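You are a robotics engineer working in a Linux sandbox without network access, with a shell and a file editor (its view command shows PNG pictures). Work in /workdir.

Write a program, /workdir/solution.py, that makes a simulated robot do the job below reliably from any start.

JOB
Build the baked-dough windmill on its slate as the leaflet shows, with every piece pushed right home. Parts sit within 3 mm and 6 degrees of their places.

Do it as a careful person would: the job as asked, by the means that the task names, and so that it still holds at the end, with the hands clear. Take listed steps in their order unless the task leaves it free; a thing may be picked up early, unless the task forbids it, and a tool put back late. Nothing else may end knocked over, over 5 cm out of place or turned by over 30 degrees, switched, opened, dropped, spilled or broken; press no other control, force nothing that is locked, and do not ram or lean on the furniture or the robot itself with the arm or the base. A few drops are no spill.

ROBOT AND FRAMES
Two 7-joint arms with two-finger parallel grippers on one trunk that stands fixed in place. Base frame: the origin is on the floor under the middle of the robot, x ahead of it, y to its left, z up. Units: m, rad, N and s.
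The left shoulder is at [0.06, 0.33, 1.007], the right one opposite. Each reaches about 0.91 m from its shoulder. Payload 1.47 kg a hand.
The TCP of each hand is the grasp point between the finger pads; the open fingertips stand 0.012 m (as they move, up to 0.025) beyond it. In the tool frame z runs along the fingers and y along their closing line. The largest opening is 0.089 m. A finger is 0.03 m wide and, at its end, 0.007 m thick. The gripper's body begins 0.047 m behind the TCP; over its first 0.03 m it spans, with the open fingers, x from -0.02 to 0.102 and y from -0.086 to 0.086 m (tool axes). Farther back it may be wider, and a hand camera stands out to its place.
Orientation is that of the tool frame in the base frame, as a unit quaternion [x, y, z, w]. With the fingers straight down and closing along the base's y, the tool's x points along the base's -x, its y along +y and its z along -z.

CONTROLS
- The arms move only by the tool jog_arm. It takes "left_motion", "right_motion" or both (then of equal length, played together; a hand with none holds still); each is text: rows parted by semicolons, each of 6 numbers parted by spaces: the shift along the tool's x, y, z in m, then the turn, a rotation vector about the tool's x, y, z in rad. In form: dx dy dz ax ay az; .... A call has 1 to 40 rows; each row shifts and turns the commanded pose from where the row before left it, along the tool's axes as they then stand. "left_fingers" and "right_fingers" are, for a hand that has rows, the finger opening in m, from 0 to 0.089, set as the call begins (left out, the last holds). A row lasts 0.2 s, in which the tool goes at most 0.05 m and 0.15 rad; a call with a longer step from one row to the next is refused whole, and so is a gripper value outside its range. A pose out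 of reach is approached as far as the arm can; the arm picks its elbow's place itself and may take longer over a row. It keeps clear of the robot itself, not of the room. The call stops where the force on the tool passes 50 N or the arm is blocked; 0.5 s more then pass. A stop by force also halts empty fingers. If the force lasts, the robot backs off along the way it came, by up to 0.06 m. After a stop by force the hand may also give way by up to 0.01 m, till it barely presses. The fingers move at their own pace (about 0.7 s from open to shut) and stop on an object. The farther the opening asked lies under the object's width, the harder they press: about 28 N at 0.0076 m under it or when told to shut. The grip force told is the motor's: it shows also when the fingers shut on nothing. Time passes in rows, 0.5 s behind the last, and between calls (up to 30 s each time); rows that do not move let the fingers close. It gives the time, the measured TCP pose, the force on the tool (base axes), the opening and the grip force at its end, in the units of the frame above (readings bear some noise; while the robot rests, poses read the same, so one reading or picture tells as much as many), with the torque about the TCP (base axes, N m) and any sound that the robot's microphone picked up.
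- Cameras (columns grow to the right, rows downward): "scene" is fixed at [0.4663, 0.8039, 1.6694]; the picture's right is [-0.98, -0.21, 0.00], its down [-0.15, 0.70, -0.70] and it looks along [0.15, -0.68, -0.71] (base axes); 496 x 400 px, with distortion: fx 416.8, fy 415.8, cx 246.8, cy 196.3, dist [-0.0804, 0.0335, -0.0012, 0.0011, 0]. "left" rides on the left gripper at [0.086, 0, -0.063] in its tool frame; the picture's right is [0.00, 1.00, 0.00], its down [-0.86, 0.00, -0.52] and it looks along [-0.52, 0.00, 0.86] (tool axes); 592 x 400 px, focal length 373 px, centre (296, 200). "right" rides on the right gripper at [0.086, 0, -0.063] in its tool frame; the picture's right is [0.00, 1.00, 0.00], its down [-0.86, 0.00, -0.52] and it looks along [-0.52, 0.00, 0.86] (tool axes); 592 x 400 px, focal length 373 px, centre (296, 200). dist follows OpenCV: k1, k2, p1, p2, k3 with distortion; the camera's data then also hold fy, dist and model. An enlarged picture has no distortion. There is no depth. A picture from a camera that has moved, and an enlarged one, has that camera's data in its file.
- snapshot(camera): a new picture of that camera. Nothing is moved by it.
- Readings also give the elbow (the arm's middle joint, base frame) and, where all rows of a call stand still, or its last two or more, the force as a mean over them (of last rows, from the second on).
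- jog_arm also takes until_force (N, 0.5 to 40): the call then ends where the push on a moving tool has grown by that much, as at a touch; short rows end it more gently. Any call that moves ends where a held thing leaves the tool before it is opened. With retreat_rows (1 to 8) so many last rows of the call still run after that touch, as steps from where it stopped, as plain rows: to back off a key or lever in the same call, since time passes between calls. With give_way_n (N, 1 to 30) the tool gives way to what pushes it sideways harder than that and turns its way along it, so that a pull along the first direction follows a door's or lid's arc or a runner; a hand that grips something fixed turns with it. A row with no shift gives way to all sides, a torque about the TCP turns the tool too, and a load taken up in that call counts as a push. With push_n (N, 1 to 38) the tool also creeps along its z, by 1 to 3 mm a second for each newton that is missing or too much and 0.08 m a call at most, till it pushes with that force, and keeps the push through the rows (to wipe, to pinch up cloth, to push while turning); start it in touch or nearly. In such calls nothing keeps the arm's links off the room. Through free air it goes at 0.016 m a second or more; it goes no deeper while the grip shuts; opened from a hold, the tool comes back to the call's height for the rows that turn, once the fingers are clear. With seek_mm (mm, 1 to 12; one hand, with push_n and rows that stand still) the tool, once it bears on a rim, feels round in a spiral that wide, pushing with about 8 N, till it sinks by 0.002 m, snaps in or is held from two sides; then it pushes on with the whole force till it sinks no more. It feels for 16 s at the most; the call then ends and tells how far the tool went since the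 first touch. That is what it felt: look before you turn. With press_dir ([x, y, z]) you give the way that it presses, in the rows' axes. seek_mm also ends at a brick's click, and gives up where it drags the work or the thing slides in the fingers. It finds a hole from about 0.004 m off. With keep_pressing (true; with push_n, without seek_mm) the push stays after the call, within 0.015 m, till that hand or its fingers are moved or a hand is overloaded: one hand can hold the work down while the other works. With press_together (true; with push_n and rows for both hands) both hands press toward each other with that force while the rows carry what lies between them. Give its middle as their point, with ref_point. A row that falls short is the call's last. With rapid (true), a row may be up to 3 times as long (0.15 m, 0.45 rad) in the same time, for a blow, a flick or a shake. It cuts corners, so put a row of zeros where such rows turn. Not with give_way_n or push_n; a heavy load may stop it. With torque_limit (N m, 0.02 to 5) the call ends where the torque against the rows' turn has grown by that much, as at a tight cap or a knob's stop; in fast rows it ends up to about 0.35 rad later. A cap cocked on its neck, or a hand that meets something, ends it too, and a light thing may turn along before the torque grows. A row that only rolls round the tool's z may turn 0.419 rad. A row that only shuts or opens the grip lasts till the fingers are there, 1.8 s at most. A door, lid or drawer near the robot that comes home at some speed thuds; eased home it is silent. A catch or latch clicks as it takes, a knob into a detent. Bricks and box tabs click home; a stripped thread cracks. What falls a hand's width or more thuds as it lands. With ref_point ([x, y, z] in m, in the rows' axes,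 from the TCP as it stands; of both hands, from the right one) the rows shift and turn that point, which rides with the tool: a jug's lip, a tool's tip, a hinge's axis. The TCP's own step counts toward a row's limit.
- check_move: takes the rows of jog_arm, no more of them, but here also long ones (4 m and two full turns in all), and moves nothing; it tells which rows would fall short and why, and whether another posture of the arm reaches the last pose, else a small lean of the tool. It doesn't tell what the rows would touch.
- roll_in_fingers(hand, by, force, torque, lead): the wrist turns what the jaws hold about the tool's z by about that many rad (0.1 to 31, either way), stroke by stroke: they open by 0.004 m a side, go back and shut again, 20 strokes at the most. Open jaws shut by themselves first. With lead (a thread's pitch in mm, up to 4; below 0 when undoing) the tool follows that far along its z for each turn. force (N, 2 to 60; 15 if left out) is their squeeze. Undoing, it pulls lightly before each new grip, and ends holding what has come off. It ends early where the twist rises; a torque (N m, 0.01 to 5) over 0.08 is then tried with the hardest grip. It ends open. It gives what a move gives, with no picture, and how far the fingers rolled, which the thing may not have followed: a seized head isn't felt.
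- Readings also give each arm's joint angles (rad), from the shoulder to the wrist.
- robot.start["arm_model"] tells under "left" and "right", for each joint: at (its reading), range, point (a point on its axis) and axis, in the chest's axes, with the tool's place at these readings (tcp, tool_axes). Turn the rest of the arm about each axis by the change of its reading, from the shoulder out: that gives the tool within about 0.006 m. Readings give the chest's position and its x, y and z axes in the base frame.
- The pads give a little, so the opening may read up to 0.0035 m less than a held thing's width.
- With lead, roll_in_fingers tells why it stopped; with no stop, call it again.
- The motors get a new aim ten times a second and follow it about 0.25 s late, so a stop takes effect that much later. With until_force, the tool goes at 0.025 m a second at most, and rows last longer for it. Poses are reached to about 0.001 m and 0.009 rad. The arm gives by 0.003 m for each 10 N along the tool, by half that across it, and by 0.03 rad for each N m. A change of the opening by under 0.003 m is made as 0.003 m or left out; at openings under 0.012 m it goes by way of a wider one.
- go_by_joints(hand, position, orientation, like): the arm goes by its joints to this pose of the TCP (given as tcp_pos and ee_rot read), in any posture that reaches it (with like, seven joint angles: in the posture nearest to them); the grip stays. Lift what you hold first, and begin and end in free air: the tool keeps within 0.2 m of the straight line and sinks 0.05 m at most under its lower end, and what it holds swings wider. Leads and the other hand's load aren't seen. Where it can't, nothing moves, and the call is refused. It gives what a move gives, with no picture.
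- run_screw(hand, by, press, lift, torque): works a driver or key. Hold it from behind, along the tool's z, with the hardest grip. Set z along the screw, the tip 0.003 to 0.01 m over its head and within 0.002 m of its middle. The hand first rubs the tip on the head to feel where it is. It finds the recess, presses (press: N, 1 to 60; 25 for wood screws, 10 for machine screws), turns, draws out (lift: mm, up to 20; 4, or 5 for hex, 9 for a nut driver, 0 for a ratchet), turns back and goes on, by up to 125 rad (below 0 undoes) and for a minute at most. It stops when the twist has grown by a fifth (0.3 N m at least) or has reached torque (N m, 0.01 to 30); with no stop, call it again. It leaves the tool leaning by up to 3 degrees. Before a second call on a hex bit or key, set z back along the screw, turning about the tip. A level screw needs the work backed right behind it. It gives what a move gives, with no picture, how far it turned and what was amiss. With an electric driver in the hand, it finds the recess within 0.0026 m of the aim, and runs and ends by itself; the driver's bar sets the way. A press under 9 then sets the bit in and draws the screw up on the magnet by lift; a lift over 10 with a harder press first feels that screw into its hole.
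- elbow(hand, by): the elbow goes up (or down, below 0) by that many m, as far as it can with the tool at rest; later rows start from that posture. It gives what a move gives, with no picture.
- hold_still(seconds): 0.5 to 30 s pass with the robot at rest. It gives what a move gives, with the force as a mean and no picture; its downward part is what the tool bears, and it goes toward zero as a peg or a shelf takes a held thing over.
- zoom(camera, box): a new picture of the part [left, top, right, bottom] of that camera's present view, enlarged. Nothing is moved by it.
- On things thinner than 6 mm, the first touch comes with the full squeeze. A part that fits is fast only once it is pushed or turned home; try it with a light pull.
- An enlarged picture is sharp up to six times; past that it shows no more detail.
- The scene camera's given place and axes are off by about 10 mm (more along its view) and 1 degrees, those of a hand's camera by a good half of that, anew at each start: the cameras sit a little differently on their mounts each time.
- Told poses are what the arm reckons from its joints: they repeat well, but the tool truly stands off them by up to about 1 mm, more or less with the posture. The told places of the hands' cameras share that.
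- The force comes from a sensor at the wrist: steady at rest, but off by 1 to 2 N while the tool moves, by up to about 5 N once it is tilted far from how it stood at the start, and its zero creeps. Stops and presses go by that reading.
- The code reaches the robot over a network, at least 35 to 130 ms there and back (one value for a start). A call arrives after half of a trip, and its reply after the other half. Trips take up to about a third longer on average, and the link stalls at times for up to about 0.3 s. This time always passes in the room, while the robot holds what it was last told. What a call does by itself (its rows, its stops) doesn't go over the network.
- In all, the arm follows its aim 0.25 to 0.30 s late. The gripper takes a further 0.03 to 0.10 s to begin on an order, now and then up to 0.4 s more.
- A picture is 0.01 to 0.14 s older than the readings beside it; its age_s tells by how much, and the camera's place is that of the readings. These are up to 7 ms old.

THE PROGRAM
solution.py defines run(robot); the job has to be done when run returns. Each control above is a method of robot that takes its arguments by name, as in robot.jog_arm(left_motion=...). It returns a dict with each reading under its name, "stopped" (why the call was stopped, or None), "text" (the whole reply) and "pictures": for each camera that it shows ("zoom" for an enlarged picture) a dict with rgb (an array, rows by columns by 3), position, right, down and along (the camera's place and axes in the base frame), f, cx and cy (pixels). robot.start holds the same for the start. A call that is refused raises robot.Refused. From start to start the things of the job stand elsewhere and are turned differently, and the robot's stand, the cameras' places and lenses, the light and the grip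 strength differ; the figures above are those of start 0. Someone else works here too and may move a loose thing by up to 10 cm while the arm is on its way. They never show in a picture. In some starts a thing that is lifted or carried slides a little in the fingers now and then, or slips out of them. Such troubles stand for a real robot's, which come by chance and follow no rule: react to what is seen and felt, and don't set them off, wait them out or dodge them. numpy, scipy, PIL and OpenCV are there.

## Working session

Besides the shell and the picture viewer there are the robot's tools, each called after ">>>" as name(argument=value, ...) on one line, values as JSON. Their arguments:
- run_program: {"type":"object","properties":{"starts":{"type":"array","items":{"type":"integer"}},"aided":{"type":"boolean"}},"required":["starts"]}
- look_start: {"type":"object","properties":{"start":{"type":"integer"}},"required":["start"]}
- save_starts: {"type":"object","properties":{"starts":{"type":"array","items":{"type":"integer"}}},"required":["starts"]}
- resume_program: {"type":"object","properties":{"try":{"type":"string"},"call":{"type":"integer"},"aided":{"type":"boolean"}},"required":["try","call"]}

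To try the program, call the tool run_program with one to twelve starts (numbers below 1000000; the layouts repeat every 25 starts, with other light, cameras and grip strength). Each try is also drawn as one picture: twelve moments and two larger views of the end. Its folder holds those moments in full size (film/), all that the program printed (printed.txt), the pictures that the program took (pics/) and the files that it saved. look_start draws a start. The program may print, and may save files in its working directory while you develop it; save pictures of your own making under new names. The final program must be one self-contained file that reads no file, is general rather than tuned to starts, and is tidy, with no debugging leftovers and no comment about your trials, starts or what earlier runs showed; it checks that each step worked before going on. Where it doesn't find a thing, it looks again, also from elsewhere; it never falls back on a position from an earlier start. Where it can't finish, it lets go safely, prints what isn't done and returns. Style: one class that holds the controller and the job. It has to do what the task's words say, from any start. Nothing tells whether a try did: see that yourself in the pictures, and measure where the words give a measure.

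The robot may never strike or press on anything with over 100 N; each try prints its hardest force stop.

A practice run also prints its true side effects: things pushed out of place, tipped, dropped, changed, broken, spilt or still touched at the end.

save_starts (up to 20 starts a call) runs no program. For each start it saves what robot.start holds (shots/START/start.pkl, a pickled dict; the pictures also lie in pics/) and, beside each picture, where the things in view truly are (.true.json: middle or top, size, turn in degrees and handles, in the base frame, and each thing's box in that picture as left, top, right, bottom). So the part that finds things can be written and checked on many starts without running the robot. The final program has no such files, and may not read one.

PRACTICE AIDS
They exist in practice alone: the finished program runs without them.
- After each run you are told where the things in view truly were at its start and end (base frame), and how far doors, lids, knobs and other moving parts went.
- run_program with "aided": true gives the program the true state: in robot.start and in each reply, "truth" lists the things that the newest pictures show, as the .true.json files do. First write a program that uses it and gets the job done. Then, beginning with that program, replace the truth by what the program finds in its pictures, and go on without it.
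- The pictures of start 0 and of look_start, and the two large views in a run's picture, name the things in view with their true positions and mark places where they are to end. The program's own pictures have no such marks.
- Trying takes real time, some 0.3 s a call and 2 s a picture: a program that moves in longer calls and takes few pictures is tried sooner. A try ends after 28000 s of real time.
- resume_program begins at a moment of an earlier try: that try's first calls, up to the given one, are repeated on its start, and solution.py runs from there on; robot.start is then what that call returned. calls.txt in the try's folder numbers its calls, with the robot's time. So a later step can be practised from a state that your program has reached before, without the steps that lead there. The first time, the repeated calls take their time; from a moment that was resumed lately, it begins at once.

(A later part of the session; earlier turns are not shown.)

```bash
cd /workdir && cat src/d_sight.py src/f_plan.py
```

```text
# ---------------------------------------------------------------- gripper

CAMERA = framed([0.086, 0, -0.063], Y, [-0.8566, 0, -0.516], [-0.516, 0, 0.8566])


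FINGER_EDGES = np.array([[(-14.6, 0, -5), (-14.6, 0, -25)], [(-11, -0.25, -1.2), (11, -0.25, -1.2)],
                         [(15, 2.6, -0.8), (15, 6, -0.8)], [(15.6, 7.2, -4), (15.6, 7.2, -12)]]) * MM


def tip(opening):
    """How far the fingertips stand beyond the TCP."""
    return np.sqrt(0.055 ** 2 - (0.035465 - (0.0887 - opening) / 2) ** 2) - 0.030039


def finger_solids(opening):
    inner, end = opening / 2 / MM, tip(opening) / MM
    solids = []
    for s in (-1, 1):
        for ys, half, front in (((0, 1.7), 15, end - 1.2), ((1.7, 6.5), 15.6, end)):
            outline = [(-half, end - 40), (half, end - 40)] + [(side * (half - 3 + 3 * np.cos(a)), front - 3 + 3 * np.sin(a))
                                                                for side in (-1, 1) for a in np.linspace(0, np.pi / 2, 3)]
            solids.append(slab(outline, 1, [s * (inner + y) for y in ys]))
        solids.append(solid(box(16, (s * inner, s * (inner + 14)), (end - 44, end - 8)), ragged=True))
    return solids


@lru_cache(maxsize=None)
def fingers(opening):
    return shape(finger_solids(opening))


@lru_cache(maxsize=None)
def gripper(wide, narrow):
    """The room that the whole hand takes up while its fingers go between two openings (mm)."""
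    inner, outer, end = narrow / 2, wide / 2, tip(narrow * MM) / MM
    pads = [block(31.2, (s * inner, s * (outer + 6.7)), (end - 40, end - 3)) for s in (-1, 1)]
    pads += [solid(np.vstack([box(across, (s * inner, s * (outer + 6.7)), (z, z)) for across, z in ((31.2, end - 3), (26, end))])) for s in (-1, 1)]
    backs = [block(16, (s * inner, s * (outer + 14)), (end - 46, end - 8)) for s in (-1, 1)]
    links = [solid(np.vstack([box(28, (s * inner, s * (outer + 20)), (end - 42, end - 42)), box(28, (s * 14, s * (53 + 0.75 * outer)), (-60, -46)),
                              box(28, (s * inner, s * (53 + 0.75 * outer)), (-40, -40))])) for s in (-1, 1)]
    body = solid(np.vstack([box(50, 104, (-47, -75)), box(76, 104, (-110, -150))]))
    solids = [*pads, *backs, *links, body, block((-55, -25), 60, (-130, -70)), block((25, 112), 50, (-95, -47)),
              turned([(47, -150), (47, -290)], sides=12)]
    corners = np.vstack([s.corners for s in solids])
    return SimpleNamespace(solids=solids, holes=[], corners=corners, middle=np.array([0, 0, -0.13]), radius=0.18)


# ---------------------------------------------------------------- pictures

def view_of(picture, hand, opening, lenses):
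    """A hand camera's picture; lenses holds how each hand and camera truly sit and how it shows the dough."""
    told = framed(np.add(picture['position'], lenses[hand].shift), picture['right'], picture['down'], picture['along'])
    image = cv2.GaussianBlur(np.asarray(picture['rgb'], np.float32), (0, 0), 0.8)
    tool = told @ inv(CAMERA)
    return SimpleNamespace(hand=hand, told=told, tool=tool, lenses=lenses, opening=opening, image=image, focal=picture['f'],
                           centre=np.float32([picture['cx'], picture['cy']]) - 0.5, size=np.array(image.shape[1::-1]), maps=None,
                           screens=[(fingers(round(opening, 3)), tool, 2.5 * MM)])


def camera(view):
    return view.told @ view.lenses[view.hand].mount


def pixels(view, points):
    """Where points in the camera's frame appear."""
    return view.centre + view.focal * points[..., :2] / np.maximum(points[..., 2:], 1e-3)


def in_picture(view, spots, border=4):
    return np.all((spots > border) & (spots < view.size - 1 - border), axis=-1)


def sampled(image, spots):
    flat = spots.reshape(-1, spots.shape[-2], 2).astype(np.float32)
    return cv2.remap(image, flat[..., 0], flat[..., 1], cv2.INTER_LINEAR, borderMode=cv2.BORDER_REPLICATE).reshape(*spots.shape[:-1], -1)


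def outline(form, eye, most=2000):
    """The edge samples of a shape that an eye in the shape's frame sees."""
    rays = eye - form.points
    index = np.flatnonzero(form.sharp | ((rays * form.one).sum(axis=1) * (rays * form.other).sum(axis=1) < 0))
    index = index[::len(index) // most + 1]
    return index[~hides(form, form.points[index], eye)]


def unhidden(view, points, others):
    """Which points of the room the picture shows, past the fingers and other things."""
    eye = camera(view)
    seen = in_picture(view, pixels(view, apply(inv(eye), points)))
    rays = unit(points - eye[:3, 3])
    for form, frame, margin in others:
        way = apply(frame, form.middle) - eye[:3, 3]
        near = seen & (way @ way - (rays @ way) ** 2 < (form.radius + abs(margin)) ** 2)
        if near.any():
            back = inv(frame)
            seen[near] = ~hides(form, apply(back, points[near]), apply(back, eye[:3, 3]), margin)
    return seen


def sighting(view, form, frame, others, most=2000):
    """The edge points of a thing that a picture should show, with their directions."""
    index = outline(form, apply(np.linalg.inv(frame), camera(view)[:3, 3]), most)
    index = index[unhidden(view, apply(frame, form.points[index]), others)]
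    return SimpleNamespace(view=view, points=form.points[index], along=form.along[index])


def merged(view, sightings):
    """One sighting in the room's frame from several, each with its thing's pose."""
    return SimpleNamespace(view=view, points=np.vstack([np.zeros((0, 3))] + [apply(frame, seen.points) for seen, frame in sightings]),
                           along=np.vstack([np.zeros((0, 3))] + [seen.along @ frame[:3, :3].T for seen, frame in sightings]))


def finger_sighting(view):
    ends = FINGER_EDGES + [0, view.opening / 2, tip(view.opening)]
    rows = np.array([sample for side in (-1, 1) for a, b in ends * [1, side, 1] for sample in along_edge(a, b, 0.5 * MM)])
    rows = rows[in_picture(view, pixels(view, apply(inv(camera(view)) @ view.tool, rows[:, :3])), 10)]
    return SimpleNamespace(view=view, points=rows[:, :3], along=rows[:, 3:])


def projected(view, points, along):
    """Pixels and unit normals of edge points in the camera's frame."""
    spots = pixels(view, points)
    ahead = unit(pixels(view, points + 0.1 * MM * along) - spots)
    return spots, np.stack([-ahead[..., 1], ahead[..., 0]], axis=-1)


def nearest_edges(view, spots, normals, reach):
    """How far across each spot the picture has an edge, in pixels, and how clear that edge is (0 to 1)."""
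    steps = np.arange(-np.ceil(reach) - 1, np.ceil(reach) + 1.1, 0.5)
    line = spots[:, None] + steps[:, None] * normals[:, None]
    profile = sum(sampled(view.image, line + k * (normals[:, None, ::-1] * [1, -1])) for k in (-1.5, 0, 1.5)) / 3
    slope = length(profile[:, 2:] - profile[:, :-2])
    contrast = slope / (profile[:, 1:-1].mean(axis=2) + 30)
    peaks = (slope[:, 1:-1] >= slope[:, 2:]) & (slope[:, 1:-1] > slope[:, :-2])
    merit = peaks * np.sqrt(np.minimum(contrast[:, 1:-1], 0.3)) * np.exp(-(steps[2:-2] / reach) ** 2)
    row, best = np.arange(len(spots)), merit.argmax(axis=1) + 1
    before, at, after = (slope[row, best + k] for k in (-1, 0, 1))
    between = np.clip(0.25 * (before - after) / np.minimum(before - 2 * at + after, -1e-6), -0.5, 0.5)
    return steps[best + 1] + between, peaks.any(axis=1) / (1 + (0.06 / (contrast[row, best] + 1e-6)) ** 2)


def best_slide(view, spots, normals, reach):
    """The shift, of up to reach pixels, that lays most of some edge points on edges."""
    some = slice(None, None, len(spots) // 300 + 1)
    layers = np.rint(np.arctan2(-normals[some, 0], normals[some, 1]) * 8 / np.pi).astype(int) % 8
    shifts = spots_within([-reach] * 2, [reach + 1] * 2, max(2, reach // 16)).reshape(-1, 2)
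    marks = looked_up(view, evidence(view, shadow_of(view, []), max(2, reach / 10)), layers, *(spots[some].T[:, None] + shifts.T[..., None])).mean(axis=1)
    return shifts[np.argmax(marks - 0.06 * (length(shifts) / reach) ** 2)]


def adjust(sightings, placing, spread, reaches, numbers=None):
    """Fits numbers, expected within spread of zero, so that placing(numbers) lays each sighting on its picture's edges.

    There is one round for each reach (pixels); with a wide one, each sighting is first slid as a whole.
    """
    numbers = np.zeros(len(spread)) if numbers is None else numbers
    firmness = np.diag(1 / spread ** 2)
    for sweep in reaches:
        reach = sweep if sweep < 16 else 6
        frames = placing(numbers)
        trials = [placing(numbers + 1e-6 * one) for one in np.eye(len(spread))]
        rates, errors, weights = [np.zeros((0, len(spread)))], [[]], [[]]
        for i, seen in enumerate(sightings):
            if len(seen.points):
                spots, normals = projected(seen.view, apply(frames[i], seen.points), seen.along @ frames[i][:3, :3].T)
                slide = best_slide(seen.view, spots, normals, sweep) if sweep > reach else np.zeros(2)
                offsets, clarity = nearest_edges(seen.view, spots + slide, normals, reach)
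                moved = pixels(seen.view, apply(np.array([t[i] for t in trials]), seen.points))
                rates.append(((moved - spots) * normals).sum(axis=2).T / 1e-6)
                errors.append(offsets + normals @ slide)
                weights.append(clarity * min(1, 60 / len(spots)) / 0.6 ** 2)
        rates, errors, weights = np.vstack(rates), np.concatenate(errors), np.concatenate(weights)
        step = np.zeros(len(spread))
        for scale in (sweep, *[0.35 * reach] * 4) if sweep > reach else [0.35 * reach] * 4:
            trust = weights / (1 + ((errors - rates @ step) / scale) ** 2)
            firmness = (rates.T * trust) @ rates + np.diag(1 / spread ** 2)
            step = np.linalg.solve(firmness, (rates.T * trust) @ errors - numbers / spread ** 2)
        numbers = numbers + step
    return numbers, np.linalg.inv(firmness)


def agreement(sightings, frames):
    """How well edges that should show do show (0 to 1), and how many should."""
    marks = [[]]
    for seen, frame in zip(sightings, frames):
        if len(seen.points):
            offsets, clarity = nearest_edges(seen.view, *projected(seen.view, apply(frame, seen.points), seen.along @ frame[:3, :3].T), 1.5)
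            marks.append(clarity * np.exp(-(offsets / 1.3) ** 2))
    marks = np.concatenate(marks)
    return marks.sum() / (len(marks) + 5), len(marks)


def refine(views, form, frame, spread, reaches, others=()):
    """The pose near a given one at which a shape fits the pictures best, how well it fits, and the number of its edge points in view."""
    about = apply(frame, form.middle)
    backs = [inv(camera(view)) for view in views]
    seen = [sighting(view, form, frame, [*view.screens, *others], 400) for view in views]
    numbers, _ = adjust(seen, lambda change: [back @ nudged(frame, about, change) for back in backs], np.asarray(spread), reaches)
    frame = nudged(frame, about, numbers)
    return frame, *agreement(seen, [back @ frame for back in backs])


# ---------------------------------------------------------------- grasps and paths

SPHERE = directions(500)
PLAY = 9
BACK_OFF = at_mm(0, 0, -70)


def holds(kind):
    """The ways to hold a piece: tool poses in its frame, the widths between the pads, costs, and groups that point alike."""
    if kind.holds is None:
        rows, heads, spans = [], [], []
        for grip, angle in product(kind.grips, range(0, 360, 15)):
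            low, high = grip.corners.min(axis=0), grip.corners.max(axis=0)
            closing, width = np.eye(3)[grip.axis], (high - low)[grip.axis]
            forward_axis = apply(spin(closing, angle), np.roll(closing, 1))
            frame = grip.turn @ framed((low + high) / 2, np.cross(closing, forward_axis), closing, forward_axis)
            both = [frame @ pose(-Z * 0.018) @ spin(Z, turn) for turn in (0, 180)]
            fresh = []
            for flip, head in enumerate(both):
                if not any(np.abs(kind.alike @ head - known).max(axis=(1, 2)).min() < 1e-5 and span == width for known, span in zip(heads, spans)):
                    fresh.append((len(heads), flip))
                    heads.append(head)
                    spans.append(width)
            lines = [[0] if c else np.linspace(a, b, int((b - a) / MM) + 1) for a, b, c in zip(low, high, closing)]
            face = apply(inv(frame) @ grip.turn, np.stack(np.meshgrid(*lines), axis=-1).reshape(-1, 3))[:, ::2]
            x, y, z = apply(inv(frame), kind.form.cloud).T
            middle = apply(inv(frame), kind.form.middle)[::2]
            for side in np.array([0, -4, 4, -8, 8, -11, 11, -15, 15]) * MM if fresh else ():
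                under = face[np.abs(face[:, 0] - side) < 13 * MM]
                if len(under) < 8:
                    continue
                wider = (np.abs(x - side) < 16.5 * MM) & (np.abs(np.abs(y) - width / 2 - 11 * MM) < 10 * MM)
                deepest = min(z[wider].min(initial=1) - 1.3 * MM, z[np.abs(x - side) < 28 * MM].min() + 50 * MM,
                              under[:, 1].max() - 1.2 * MM, under[:, 1].min() + 24 * MM)
                for end in deepest - np.array([0, 1.5, 3, 4.5, 6.5, 9, 12, 15]) * MM:
                    patch = under[under[:, 1] < end - MM]
                    if len(patch) >= 6 and end - patch[:, 1].min() > 4.9 * MM:
                        cost = (grip.cost + 0.6 * np.log(max(1, 14 * MM / (end - patch[:, 1].min()))) + 0.4 * np.log(max(1, 6 * MM / length(patch.std(axis=0))))
                                + abs(patch[:, 0].mean() - side) / 0.04 + length(patch.mean(axis=0) - middle) / 0.12)
                        rows += [(number, side * (1 - 2 * flip), end - tip(width), width, cost) for number, flip in fresh]
        group, side, depth, widths, costs = np.array(rows).T
        group, heads = group.astype(int), np.array(heads)
        tools = heads[group] @ pose(np.column_stack([side, 0 * side, depth + 0.018]))
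        _, first, group = np.unique(group, return_index=True, return_inverse=True)
        kind.holds = SimpleNamespace(tools=tools, widths=widths, costs=costs, group=group, heads=tools[first], spans=widths[first])
    return kind.holds


def openings(width):
    """The openings (mm) between which the fingers go on a thing of some width."""
    narrow = round(width / MM)
    return min(89, narrow + PLAY), narrow


def nearness(form, frame, cloud, within=0.03):
    """The least gap between a shape at a pose and a cloud of points."""
    points = apply(inv(frame), cloud)
    points = points[np.all((points > form.corners.min(axis=0) - within) & (points < form.corners.max(axis=0) + within), axis=1)]
    return min(gap_to(body, points).min(initial=within) for body in form.solids)


def effort(arm, tools):
    """How awkward tool poses are for an arm; endless where it cannot reach them."""
    angles, room = posture(arm, tools)
    costs = (np.clip(1 - room / 0.03, 0, 1) + 2 * np.maximum(np.abs(angles[:, 6]) - 2.3, 0) + 0.05 * np.abs(angles[:, 6])
             + 0.2 * np.abs(angles[:, 4]) + np.maximum(0.6 - angles[:, 5], 0) + 2 * np.maximum(angles[:, 3] - 2.4, 0))
    inboard = tools[:, 1, 3] * np.sign(arm.shoulder[1]) < -0.22
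    return np.where(at_ease(arm, angles, tools) & (room > 0.006) & (np.abs(angles[:, 6]) < 2.8) & ~inboard, costs, np.inf)


def straight(start, end, stride=0.035):
    """The poses of a straight move, one for each row."""
    turn = turn_of(inv(start) @ end)
    count = max(1, int(np.ceil(max(length((end - start)[:3, 3]) / stride, length(turn) / 0.12))))
    shares = np.arange(1, count + 1)[:, None] / count
    return pose(shares * (end - start)[:3, 3]) @ start @ pose(turn=shares * turn)


def swing(arm, start, end):
    """The poses on the way that the joints take evenly, kept from sagging."""
    (first, last), _ = posture(arm, np.array([start, end]))
    count = int(np.abs(last - first).max() / 0.1) + 2
    path = forward(arm, first + np.linspace(0, 1, count)[1:, None] * (last - first))[0]
    path[:, 2, 3] = np.maximum(path[:, 2, 3], min(start[2, 3], end[2, 3]))
    path[-1] = end
    return np.vstack([straight(a, b, 0.045) for a, b in zip([start, *path], path)])


def postures_along(arm, angles, path):
    """The postures that an arm takes on a path, or None where it would not keep up."""
    rows = []
    for goal in path:
        angles = follow(arm, follow(arm, angles, goal[None]), goal[None])
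        rows.append(angles[0])
    return np.array(rows) if at_ease(arm, np.array(rows), path)[len(rows) // 8:].all() else None


def limbs(arm, angles):
    """Points along the arm from the elbow to the fingers, for rows of joint angles."""
    tools, points, _ = forward(arm, angles)
    joints = np.concatenate([points[:, [3, 5]], apply(tools, [(0, 0, -0.22), (0, 0, -0.04), (0.07, 0, -0.07)])], axis=1)
    return np.concatenate([joints[:, :-1] + share * np.diff(joints, axis=1) for share in (0.25, 0.5, 0.75, 1)], axis=1)


def crowding(gaps):
    """What it costs to work with so little room."""
    return np.where(gaps > MM, 2 * np.clip(1 - (gaps - MM) / (7 * MM), 0, 1) ** 2, np.inf)


def viewpoints(target, ways, distance):
    """Tool poses whose camera looks at a target along each of some ways, rolled all round."""
    right = unit(np.cross(ways, X + 2 * Z))
    cameras = np.array([framed(target - distance * w, r, np.cross(w, r), w) for w, r in zip(ways, right)])
    return cameras[:, None] @ spin(Z, np.arange(0, 360, 15)) @ inv(CAMERA)


def slanting(heading, degrees):
    """For each direction of view, the cost of being off one that leans from straight down toward a heading."""
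    return 4 * np.arccos(SPHERE @ apply(spin(Z, heading) @ spin(Y, -degrees), -Z))


def nearest_alike(kind, frame, wanted):
    """Of the poses in which a piece looks the same, the one that is turned most like a wanted one."""
    frames = frame @ kind.alike
    return frames[np.einsum('nij,ij->n', frames[:, :3, :3], wanted[:3, :3]).argmax()]


def offset(kind, frame, wanted):
    """How far (m) and by what angle a piece is off a wanted pose."""
    frame = nearest_alike(kind, frame, wanted)
    angle = length(turn_of(inv(wanted) @ frame)) if len(kind.alike) < 24 else np.arccos(min(1, frame[:3, 2] @ wanted[:3, 2]))
    return length(apply(frame, kind.form.middle) - apply(wanted, kind.form.middle)), angle
```

```bash
cd /workdir && sed -n 1,380p src/g_main.py
```

```text
# ---------------------------------------------------------------- the job

HANDS = ('left', 'right')
OTHER = {'left': 'right', 'right': 'left'}
SIDE = {'left': 1, 'right': -1}
PARKED = {hand: pose([0.36, 0.5 * side, 1.08], Z * side * 25 * DEG) @ spin(Y, -20) @ spin(X, 180) for hand, side in SIDE.items()}
ABOVE_ALL = TABLE + 0.1
HOVER = 18 * MM
LIFT = 30 * MM
FOUND = 0.3
TRIES = 10
FLAT = np.array([5 * MM, 5 * MM, 0.25 * MM, 0.003, 0.003, 0.3])
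FREE = np.array([5 * MM, 5 * MM, 2 * MM, 0.2, 0.2, 0.3])
IN_HAND = np.array([1.5 * MM, 0.4 * MM, 1.5 * MM, 0.01, 0.025, 0.015])
MISTOLD = np.array([2.5 * MM, 2.5 * MM, 2 * MM, 0.004, 0.004, 0.007])
SEATED = np.array([MM, MM, 0.3 * MM, 0.003, 0.003, 0.02])
HUNG = np.array([1.5 * MM, 1.5 * MM, 1.5 * MM, 0.03, 0.03, 0.03])
LOOSE = np.array([3 * MM, 3 * MM, 3 * MM, 0.04, 0.04, 0.05])
PLAINEST_FIRST = ('gallery deck', 'dark sail', 'roof', 'large storey', 'medium storey', 'small storey', 'light sail', 'two-window wall',
                  'door wall', 'one-window wall', 'picket fence', 'wheat sheaf', 'axle', 'hub cap', 'flour sack', 'doorstep', 'finial')


class Windmill:
    """Drives both arms and builds the mill. A step that goes wrong raises RuntimeError and is tried anew."""

    def __init__(self, robot):
        self.robot, self.now = robot, robot.start
        self.arms = {hand: arm_model(robot.start, hand) for hand in HANDS}
        self.lenses = {hand: SimpleNamespace(mount=np.eye(4), shift=np.zeros(3), dough=USUAL_DOUGH, focal=robot.start['pictures'][hand]['f'])
                       for hand in HANDS}
        self.kit = kit()
        self.base, self.rack, self.board = self.thing('base'), self.thing('rack'), self.thing('board')
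        self.pieces = [self.thing(name) for name, *_ in leaflet()]
        self.built = [self.base]

    def thing(self, name):
        kind = self.kit.get(name)
        return SimpleNamespace(name=name, kind=kind, form=kind and kind.form, frame=None, mark=0, hand=None, grasp=None, width=None)

    # ------------------------------------------------------------ the room

    def things(self, *but):
        return [t for t in (self.board, self.rack, self.base, *self.pieces) if t.frame is not None and not any(t is b for b in but)]

    def supports(self):
        return [t for t in (self.board, self.rack, self.base) if t.frame is not None]

    def load(self, hand):
        return next((t for t in self.pieces if t.hand == hand), None)

    def middle(self, thing):
        return apply(thing.frame, thing.form.middle)

    def cloud(self, *but):
        return np.vstack([np.zeros((0, 3))] + [apply(t.frame, t.form.cloud) for t in self.things(*but)])

    def screens(self, *but):
        """What may hide a thing from a camera."""
        return [(t.form, t.frame, -0.7 * MM if t is self.board or t is self.rack or t is self.base else MM) for t in self.things(*but)]

    def ground(self, spots):
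        """The height of the table, board, rack or base at spots."""
        heights = np.full(spots.shape[:-1], TABLE)
        for top in self.supports():
            half = top.form.corners.max(axis=0)[:2] - 2 * MM
            over = np.all(np.abs((spots - top.frame[:2, 3]) @ top.frame[:2, :2]) < half, axis=-1)
            heights = np.where(over, np.maximum(heights, top.frame[2, 3]), heights)
        return heights

    def clearance(self, form, frame, cloud):
        """The room that a shape leaves to things, to the ground (counted twice) and to the leaflet behind the board."""
        corners = apply(frame, form.corners)
        back = max([apply(t.frame, t.form.corners)[:, 0].max() for t in self.supports()], default=0.8) + 15 * MM
        return min(nearness(form, frame, cloud), 2 * (corners[:, 2] - self.ground(corners[:, :2])).min(),
                   (back + 0.27 * (corners[:, 2] - TABLE) - corners[:, 0]).min())

    # ------------------------------------------------------------ moving

    def tool(self, hand):
        return pose(self.now[hand + '_tcp_pos'] + self.lenses[hand].shift, Rotation.from_quat(self.now[hand + '_ee_rot']).as_rotvec())

    def angles(self, hand):
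        return np.array([self.now[hand + '_joint angles']])

    def opening(self, hand):
        return self.now[hand + '_opening']

    def move(self, hand, path=(), opening=None, rest=2, **options):
        """Leads a hand through poses, one a row; tells whether it got to their end without a stop."""
        poses = [self.tool(hand), *path]
        poses = np.array(poses + poses[-1:] * rest)
        steps = inv(poses[:-1]) @ poses[1:]
        rows = [' '.join(f'{value:.6f}' for value in row) for row in np.column_stack([steps[:, :3, 3], turn_of(steps)])]
        if opening is not None:
            options[hand + '_fingers'] = float(np.clip(opening, 0, 0.089))
        for first in range(0, len(rows), 40):
            self.now = self.robot.jog_arm(**{hand + '_motion': '; '.join(rows[first:first + 40])}, **options)
            if self.now['stopped']:
                break
        load = self.load(hand)
        if load:
            load.frame = self.tool(hand) @ load.grasp
            if not self.gripping(hand):
                load.hand, load.mark = None, 0
                raise RuntimeError(f'the {load.name} slipped out')
        return not self.now['stopped']

    def glide(self, hand, goal, stride=0.02, **options):
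        return self.move(hand, straight(self.tool(hand), goal, stride), **options)

    def gripping(self, hand):
        return self.now[hand + '_finger_force'] > 2

    def room_at(self, hand, tools, opening):
        """For each tool pose in turn: the clearance of the hand with its load, and their lowest point."""
        load, spans = self.load(hand), [round(value / MM) for value in (self.opening(hand), opening or self.opening(hand))]
        cloud = self.cloud(load)
        for tool in tools:
            bodies = [(gripper(max(spans), min(spans)), tool)] + ([(load.form, tool @ load.grasp)] if load else [])
            yield min(self.clearance(*body, cloud) for body in bodies), min(apply(frame, form.corners)[:, 2].min() for form, frame in bodies)

    def apart(self, hand, postures):
        """Which postures keep an arm well away from the other."""
        other = limbs(self.arms[OTHER[hand]], self.angles(OTHER[hand]))[0]
        return length(limbs(self.arms[hand], postures)[:, :, None] - other).min(axis=(1, 2)) > 0.17

    def ways(self, hand, goal, opening):
        """Paths to a pose that keep clear of all things, the shortest first: straight, or up, across and down."""
        arm, ends = self.arms[hand], (self.tool(hand), goal)
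        rooms = [room for room, _ in self.room_at(hand, ends, opening)]
        if length((goal - ends[0])[:3, 3]) < 0.08 and length(turn_of(inv(ends[0]) @ goal)) < 0.5:
            if all(room > min(*rooms, 0.02) - 2 * MM for room, _ in self.room_at(hand, straight(*ends, 0.01), opening)):
                yield straight(*ends)
        shifts = np.array([(-back, 0, up) for up in (0, 0.03, 0.06, 0.1, 0.15, 0.2, 0.26) for back in (0, 0.05, 0.12)])
        vias = [shifted(end, shifts) for end in ends]
        reached = [np.flatnonzero(np.isfinite(effort(arm, via)) | (length(shifts) == 0)) for via in vias]

        @lru_cache(maxsize=None)
        def open_exit(end, index):
            path = straight(ends[end], vias[end][index], 0.012)
            needs = np.minimum(0.02, min(rooms[end], 3 * MM) - MM + 0.25 * length((path - ends[end])[:, :3, 3]))
            found = list(self.room_at(hand, path, opening))
            return all(room > need for (room, _), need in zip(found, needs)) and found[-1][0] > 0.02 and found[-1][1] > ABOVE_ALL

        for first, last in sorted(product(*reached), key=lambda pair: np.abs(shifts[list(pair)]).sum()):
            if open_exit(0, first) and open_exit(1, last):
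                across = swing(arm, vias[0][first], vias[1][last])
                fine = np.vstack([straight(a, b, 0.02) for a, b in zip(across, across[1:])] + [across[:1]])
                if all(room > 0.02 and low > ABOVE_ALL - 0.01 for room, low in self.room_at(hand, fine[RANDOM.permutation(len(fine))], opening)):
                    yield np.vstack([straight(ends[0], vias[0][first]), [vias[0][first]], across, [vias[1][last]], straight(vias[1][last], goal, 0.025)])

    def reach(self, hand, goal, opening=None):
        """Takes a hand to a pose if there is a way; tells whether there was."""
        for path in islice(self.ways(hand, goal, opening), 8):
            postures = postures_along(self.arms[hand], self.angles(hand), path)
            if postures is not None and self.apart(hand, postures).all():
                if not self.move(hand, path, opening) or length((self.tool(hand) - goal)[:3, 3]) > 0.015:
                    raise RuntimeError(f'the {hand} arm was held up on its way')
                return True
        return False

    def travel(self, hand, goal, opening=None):
        if not self.reach(hand, goal, opening):
            self.park(OTHER[hand])
            self.park(hand)
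            if not self.reach(hand, goal, opening):
                raise RuntimeError(f'there is no way for the {hand} hand')

    def drift(self, hand):
        return np.abs(posture(self.arms[hand], self.tool(hand)[None])[0] - self.angles(hand)).max()

    def park(self, hand):
        """Takes a hand out of the way, with its elbow up."""
        goal = PARKED[hand]
        away = length((self.tool(hand) - goal)[:3, 3]) > 0.02
        if away and self.base.frame is not None and self.reach(hand, goal):
            away = False
        elif away and self.tool(hand)[2, 3] < 1:
            self.glide(hand, shifted(self.tool(hand), [-0.03, 0, 1.03 - self.tool(hand)[2, 3]]))
        if away or self.drift(hand) > 0.2:
            self.now = self.robot.go_by_joints(hand=hand, position=(goal[:3, 3] - self.lenses[hand].shift).tolist(),
                                               like=posture(self.arms[hand], goal[None])[0][0].tolist(),
                                               orientation=Rotation.from_matrix(goal[:3, :3]).as_quat().tolist())

    # ------------------------------------------------------------ looking

    def look(self, hand, target=None, field=0.1):
        """A picture from a hand; with a target, enlarged to about that field (m from top to bottom) around it."""
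        lens, whole = self.lenses[hand], np.array([592, 400])
        if target is None:
            picture = self.robot.snapshot(camera=hand)['pictures'][hand]
        else:
            point = apply(inv(self.tool(hand) @ CAMERA @ lens.mount), target)
            half = whole * np.clip(field * lens.focal / point[2] / whole[1], 0.17, 1) / 2
            centre = np.clip(whole / 2 + lens.focal * point[:2] / point[2], half, whole - half)
            picture = self.robot.zoom(camera=hand, box=np.rint([*(centre - half), *(centre + half)]).astype(int).tolist())['pictures']['zoom']
        view = view_of(picture, hand, self.opening(hand), self.lenses)
        view.screens.append((gripper(*[round(self.opening(OTHER[hand]) / MM)] * 2), self.tool(OTHER[hand]), 2 * MM))
        return view

    def aim(self, hand, points, distance, costs, wrist=None, but=()):
        """Brings a hand's camera to see points, from the cheapest direction that is free; tells whether there was one."""
        arm, target = self.arms[hand], np.mean(points, axis=0)
        ways = np.flatnonzero(costs < 3.5)
        tools = viewpoints(target, SPHERE[ways], distance)
        flat = tools.reshape(-1, 4, 4)
        postures, _ = posture(arm, flat)
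        turning = 0.1 * np.abs(postures - self.angles(hand)).sum(axis=1) if wrist is None else 1.5 * np.abs(postures[:, 6] - wrist)
        fit = (apply(flat, gripper(89, 89).corners)[..., 2].min(axis=1) > ABOVE_ALL + 0.005) & self.apart(hand, postures)
        totals = np.where(fit, effort(arm, flat) + turning, np.inf).reshape(len(ways), -1) + costs[ways, None]
        screens = self.screens(*but) + [(gripper(*[round(self.opening(OTHER[hand]) / MM)] * 2), self.tool(OTHER[hand]), 0)]
        for row, way in zip(totals, SPHERE[ways]):
            if row.min() < totals.min() + 4:
                row += 4 * np.mean(np.any([hides(form, apply(inv(frame), points), apply(inv(frame), target - distance * way), margin)
                                           for form, frame, margin in screens], axis=0))
        order = np.argsort(totals, axis=None)[:min(400, np.isfinite(totals).sum())]
        clear = (tool for tool, (room, _) in zip(flat[order], self.room_at(hand, flat[order], 0.089)) if room > 0.025)
        return any(self.reach(hand, tool, None if self.load(hand) else 0.089) for tool in islice(clear, 0, 40, 8))

    def overview(self, hand, target, heading=0, slant=0, distance=0.33, wrist=0):
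        """A list of one picture of a place, or of none where the hand cannot get it in view."""
        return [self.look(hand)] if self.aim(hand, [target], distance, slanting(heading, slant), wrist, self.things()) else []

    def find_base(self):
        """Finds the base in a picture from high up, and takes what is built on it along."""
        kind = self.base.kind
        for hand, target in (('left', (0.64, 0.03)), ('right', (0.64, -0.1)), ('left', (0.55, 0.25)), ('right', (0.55, -0.3))):
            views = self.overview(hand, np.array([*target, TABLE]), distance=0.48)
            self.park(hand)
            if views:
                spots = spots_within(np.subtract(target, 0.25), np.add(target, 0.25), grain(kind.form)).reshape(-1, 2)
                frames = lying(kind.form, headings(kind, np.eye(4)), likely_spots(views, kind.form, spots, on_board, []), on_board)
                spread = [8 * MM, 8 * MM, 10 * MM, 0.015, 0.015, 0.1]
                best = search(views, kind, frames, spread, [])[0][1]
                mark, frame = max((search(views, kind, (best @ spin(Z, turn))[None], spread, [])[0] for turn in (0, 180)), key=lambda fit: fit[0])
                if mark > 0.2:
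                    return self.base_at(levelled(frame, TABLE + 0.034))
        raise RuntimeError('the base is not to be seen')

    def base_at(self, frame):
        for thing in self.built[1:]:
            thing.frame = frame @ inv(self.base.frame) @ thing.frame
        self.base.frame = frame

    def calibrate(self, hand):
        """Finds from the base and the fingers how a camera truly sits and how it shows the dough."""
        start, form, lens = self.base.frame, self.base.form, self.lenses[hand]
        views = [view for wrist in (-1.3, 0, 1.3) for view in self.overview(hand, start[:3, 3], distance=0.31, wrist=wrist)]
        spread = np.concatenate([[8 * MM] * 3, [0.015] * 3, [10 * MM, 10 * MM, 2 * MM, 0.002, 0.002, 0.05], *[[0.5 * MM] * 3 + [0.001] * 3] * len(views)])

        def placing(numbers):
            back, frame = inv(pose(numbers[:3], numbers[3:6])), nudged(start, start[:3, 3], numbers[6:12])
            slips = numbers[12:].reshape(-1, 2, 3)
            return [back @ inv(view.told @ pose(*slip)) @ frame for view, slip in zip(views, slips)] + [back @ inv(CAMERA)] * len(views)

        numbers, frame = np.zeros(len(spread)), start
        for reaches, own in (((32, 12, 8, 6), []), ((5, 3, 2), []), ((8, 6, 4, 3), views), ((2, 1.5), views)):
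            seen = [sighting(view, form, frame, view.screens) for view in views]
            numbers, _ = adjust(seen + [finger_sighting(view) for view in own], placing, spread, reaches, numbers)
            lens.mount, frame = pose(numbers[:3], numbers[3:6]), nudged(start, start[:3, 3], numbers[6:12])
        if len(views) < 2 or agreement(seen, placing(numbers))[0] < FOUND:
            lens.mount = np.eye(4)
            raise RuntimeError(f'the {hand} camera does not show the base where it should be')
        lens.dough = np.median(np.vstack([rgb[colours == 'brown'] for rgb, colours in (colours_seen(v, form, frame, []) for v in views)]), axis=0)
        if hand == HANDS[0]:
            self.base_at(levelled(frame, start[2, 3]))
        lens.shift = (self.base.frame - frame)[:3, 3]
        views[1].told = shifted(views[1].told, lens.shift)
        return views[1:2]

    def scan(self, hand):
        """Pictures of a hand's half of the board, from above and from aslant."""
        side, views = SIDE[hand], []
        for back, out, heading, slant in ((0.19, 0.08, 0, 0), (0.1, 0.3, 60, 45), (0, 0.31, 0, 0), (0.18, 0.35, 0, 0), (0.12, 0.27, -70, 45)):
            views += self.overview(hand, self.base.frame[:3, 3] + [-back, out * side, -0.02], heading * side, slant)
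        self.park(hand)
        return views

    def survey(self):
        """Calibrates both cameras and finds everything."""
        views = []
        for hand in HANDS:
            self.park(hand)
        self.find_base()
        for hand in HANDS:
            views += self.calibrate(hand) + self.scan(hand)
        self.board.form, self.board.frame = find_board(views, self.base.frame[:2, 3], TABLE + 0.012)
        self.find_pieces(views)

    def find_pieces(self, views):
        kind, spots = self.rack.kind, self.spots(grain(self.rack.form))
        spots = spots[np.all([np.isclose(self.ground(spots + 0.08 * way), on_board(spots)) for way in SPHERE[240:260, :2]], axis=0)]
        frames = lying(kind.form, headings(kind, np.eye(4)), spots, on_board)
        self.rack.frame = levelled(search(views, kind, frames, FLAT, self.screens() + [(self.base.form, self.base.frame, MM)])[0][1], TABLE + 0.026)
        for thing in sorted(self.pieces, key=lambda t: PLAINEST_FIRST.index(t.name)):
            usual = {'doorstep': thing.kind.stances, 'axle': [upright(X)]}.get(thing.name, [np.eye(4)])
            self.hunt(thing, views, usual, self.spots(grain(thing.form)))

    def spots(self, step, around=None, within=np.inf):
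        """A grid over the board and the table beside it."""
        corners = apply(self.board.frame, self.board.form.corners)[:, :2]
        spots = spots_within(corners.min(axis=0) - [0.05, 0.1], corners.max(axis=0) + [0.03, 0.1], step).reshape(-1, 2)
        return spots if around is None else spots[length(spots - around[:2]) < within]

    def hunt(self, thing, views, stances, spots):
        """Finds a piece that lies in one of some stances, or stands in the rack, at one of some spots."""
        kind, others = thing.kind, self.screens(thing)
        spots = likely_spots(views, kind.form, spots, self.ground, others)
        racked = np.isclose(self.ground(spots), self.rack.frame[2, 3])
        turns, fits = np.vstack([headings(kind, stance) for stance in stances]), []
        loose = spots if thing.frame is not None else spots[~racked]
        if len(loose):
            fits += search(views, kind, lying(kind.form, turns, loose, self.ground), FREE if len(stances) > 1 else FLAT, others)
        if kind.sunk is not None and racked.any():
            frames = lying(kind.form, headings(kind, np.eye(4)), spots[racked], self.ground)
            frames[:, 2, 3] = self.rack.frame[2, 3] - kind.sunk * MM
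            fits += search(views, kind, frames, FLAT, others)
        thing.mark, thing.frame = max(fits, key=lambda fit: fit[0], default=(0, pose([*spots[0], TABLE])))
        return thing.mark > FOUND

    def hand_for(self, place):
        return 'left' if place[1] > 0 else 'right'

    def study(self, thing, field):
        """Pictures of the place of a piece from three sides."""
        place = self.middle(thing)
        hand, views = self.hand_for(place), []
        self.park(OTHER[hand])
        for heading, slant in ((70, 45), (0, 0), (-70, 45)):
            if self.aim(hand, [place], 0.28, slanting(heading, slant), but=[thing]):
                views.append(self.look(hand, place, field))
        return views

    def seek(self, thing):
        """Finds a piece anew: where it was, then near there, then anywhere."""
        kind = thing.kind
        any_way = [*kind.stances, *map(upright, directions(60))]
        close = 2 * kind.form.radius + 0.05
        for within in (0, 0.14, np.inf):
            last = thing.frame
            if within:
                views = self.study(thing, 0.32) if within < 1 else self.scan('left') + self.scan('right')
                self.hunt(thing, views, kind.stances, self.spots(grain(kind.form), self.middle(thing), within))
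            views, place = self.study(thing, close), self.middle(thing)
            if views:
                fits = []
                for stances in ([np.eye(4), *kind.stances], any_way):
                    self.hunt(thing, views, stances, self.spots(grain(kind.form) * 0.7, place, 0.025))
                    fits.append((thing.mark + (0.03 if stances is not any_way else 0), thing.frame))
                thing.mark, thing.frame = max(fits, key=lambda fit: fit[0])
                if thing.mark > FOUND:
                    return
            thing.frame = last
        raise RuntimeError(f'the {thing.name} is not to be seen')

    def settled(self, thing):
        """The pose in which a piece rests flat or stands in a hole, if it nearly does; else None."""
        kind, frame = thing.kind, thing.frame
        ups = (np.array([np.eye(4), *kind.stances])[:, None] @ kind.alike)[..., 2, :3].reshape(-1, 3) @ frame[:3, :3].T
        up = ups[ups[:, 2].argmax()]
        frame = nudged(frame, self.middle(thing), np.append(np.zeros(3), turn_of(upright(up))))
        feet = apply(frame, kind.form.feet)
        lifts = [(self.ground(feet[:, :2]) - feet[:, 2]).max()]
        if kind.sunk is not None and frame[2, 2] > 0.999:
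            lifts.append(self.ground(frame[:2, 3]) - kind.sunk * MM - frame[2, 3])
        lift = min(lifts, key=abs)
        return shifted(frame, Z * lift) if up[2] > np.cos(6 * DEG) and abs(lift) < 4 * MM else None

    def spot(self, thing, views):
        """Checks in new pictures that a piece is about where it was, and takes its place from them."""
        settled = self.settled(thing)
        start, spread = (thing.frame, FREE * [0.5, 0.5, 0.2, 0.2, 0.2, 0.3]) if settled is None else (settled, FLAT * [0.7, 0.7, 1, 1, 1, 0.4])
        guesses = nudged(start, self.middle(thing), RANDOM.normal(size=(2000, 6)) * spread)
        thing.mark, frame = search(views, thing.kind, guesses, spread, self.screens(thing))[0]
        if thing.mark < FOUND:
            raise RuntimeError(f'the {thing.name} is not where it was')
        thing.frame = frame
```

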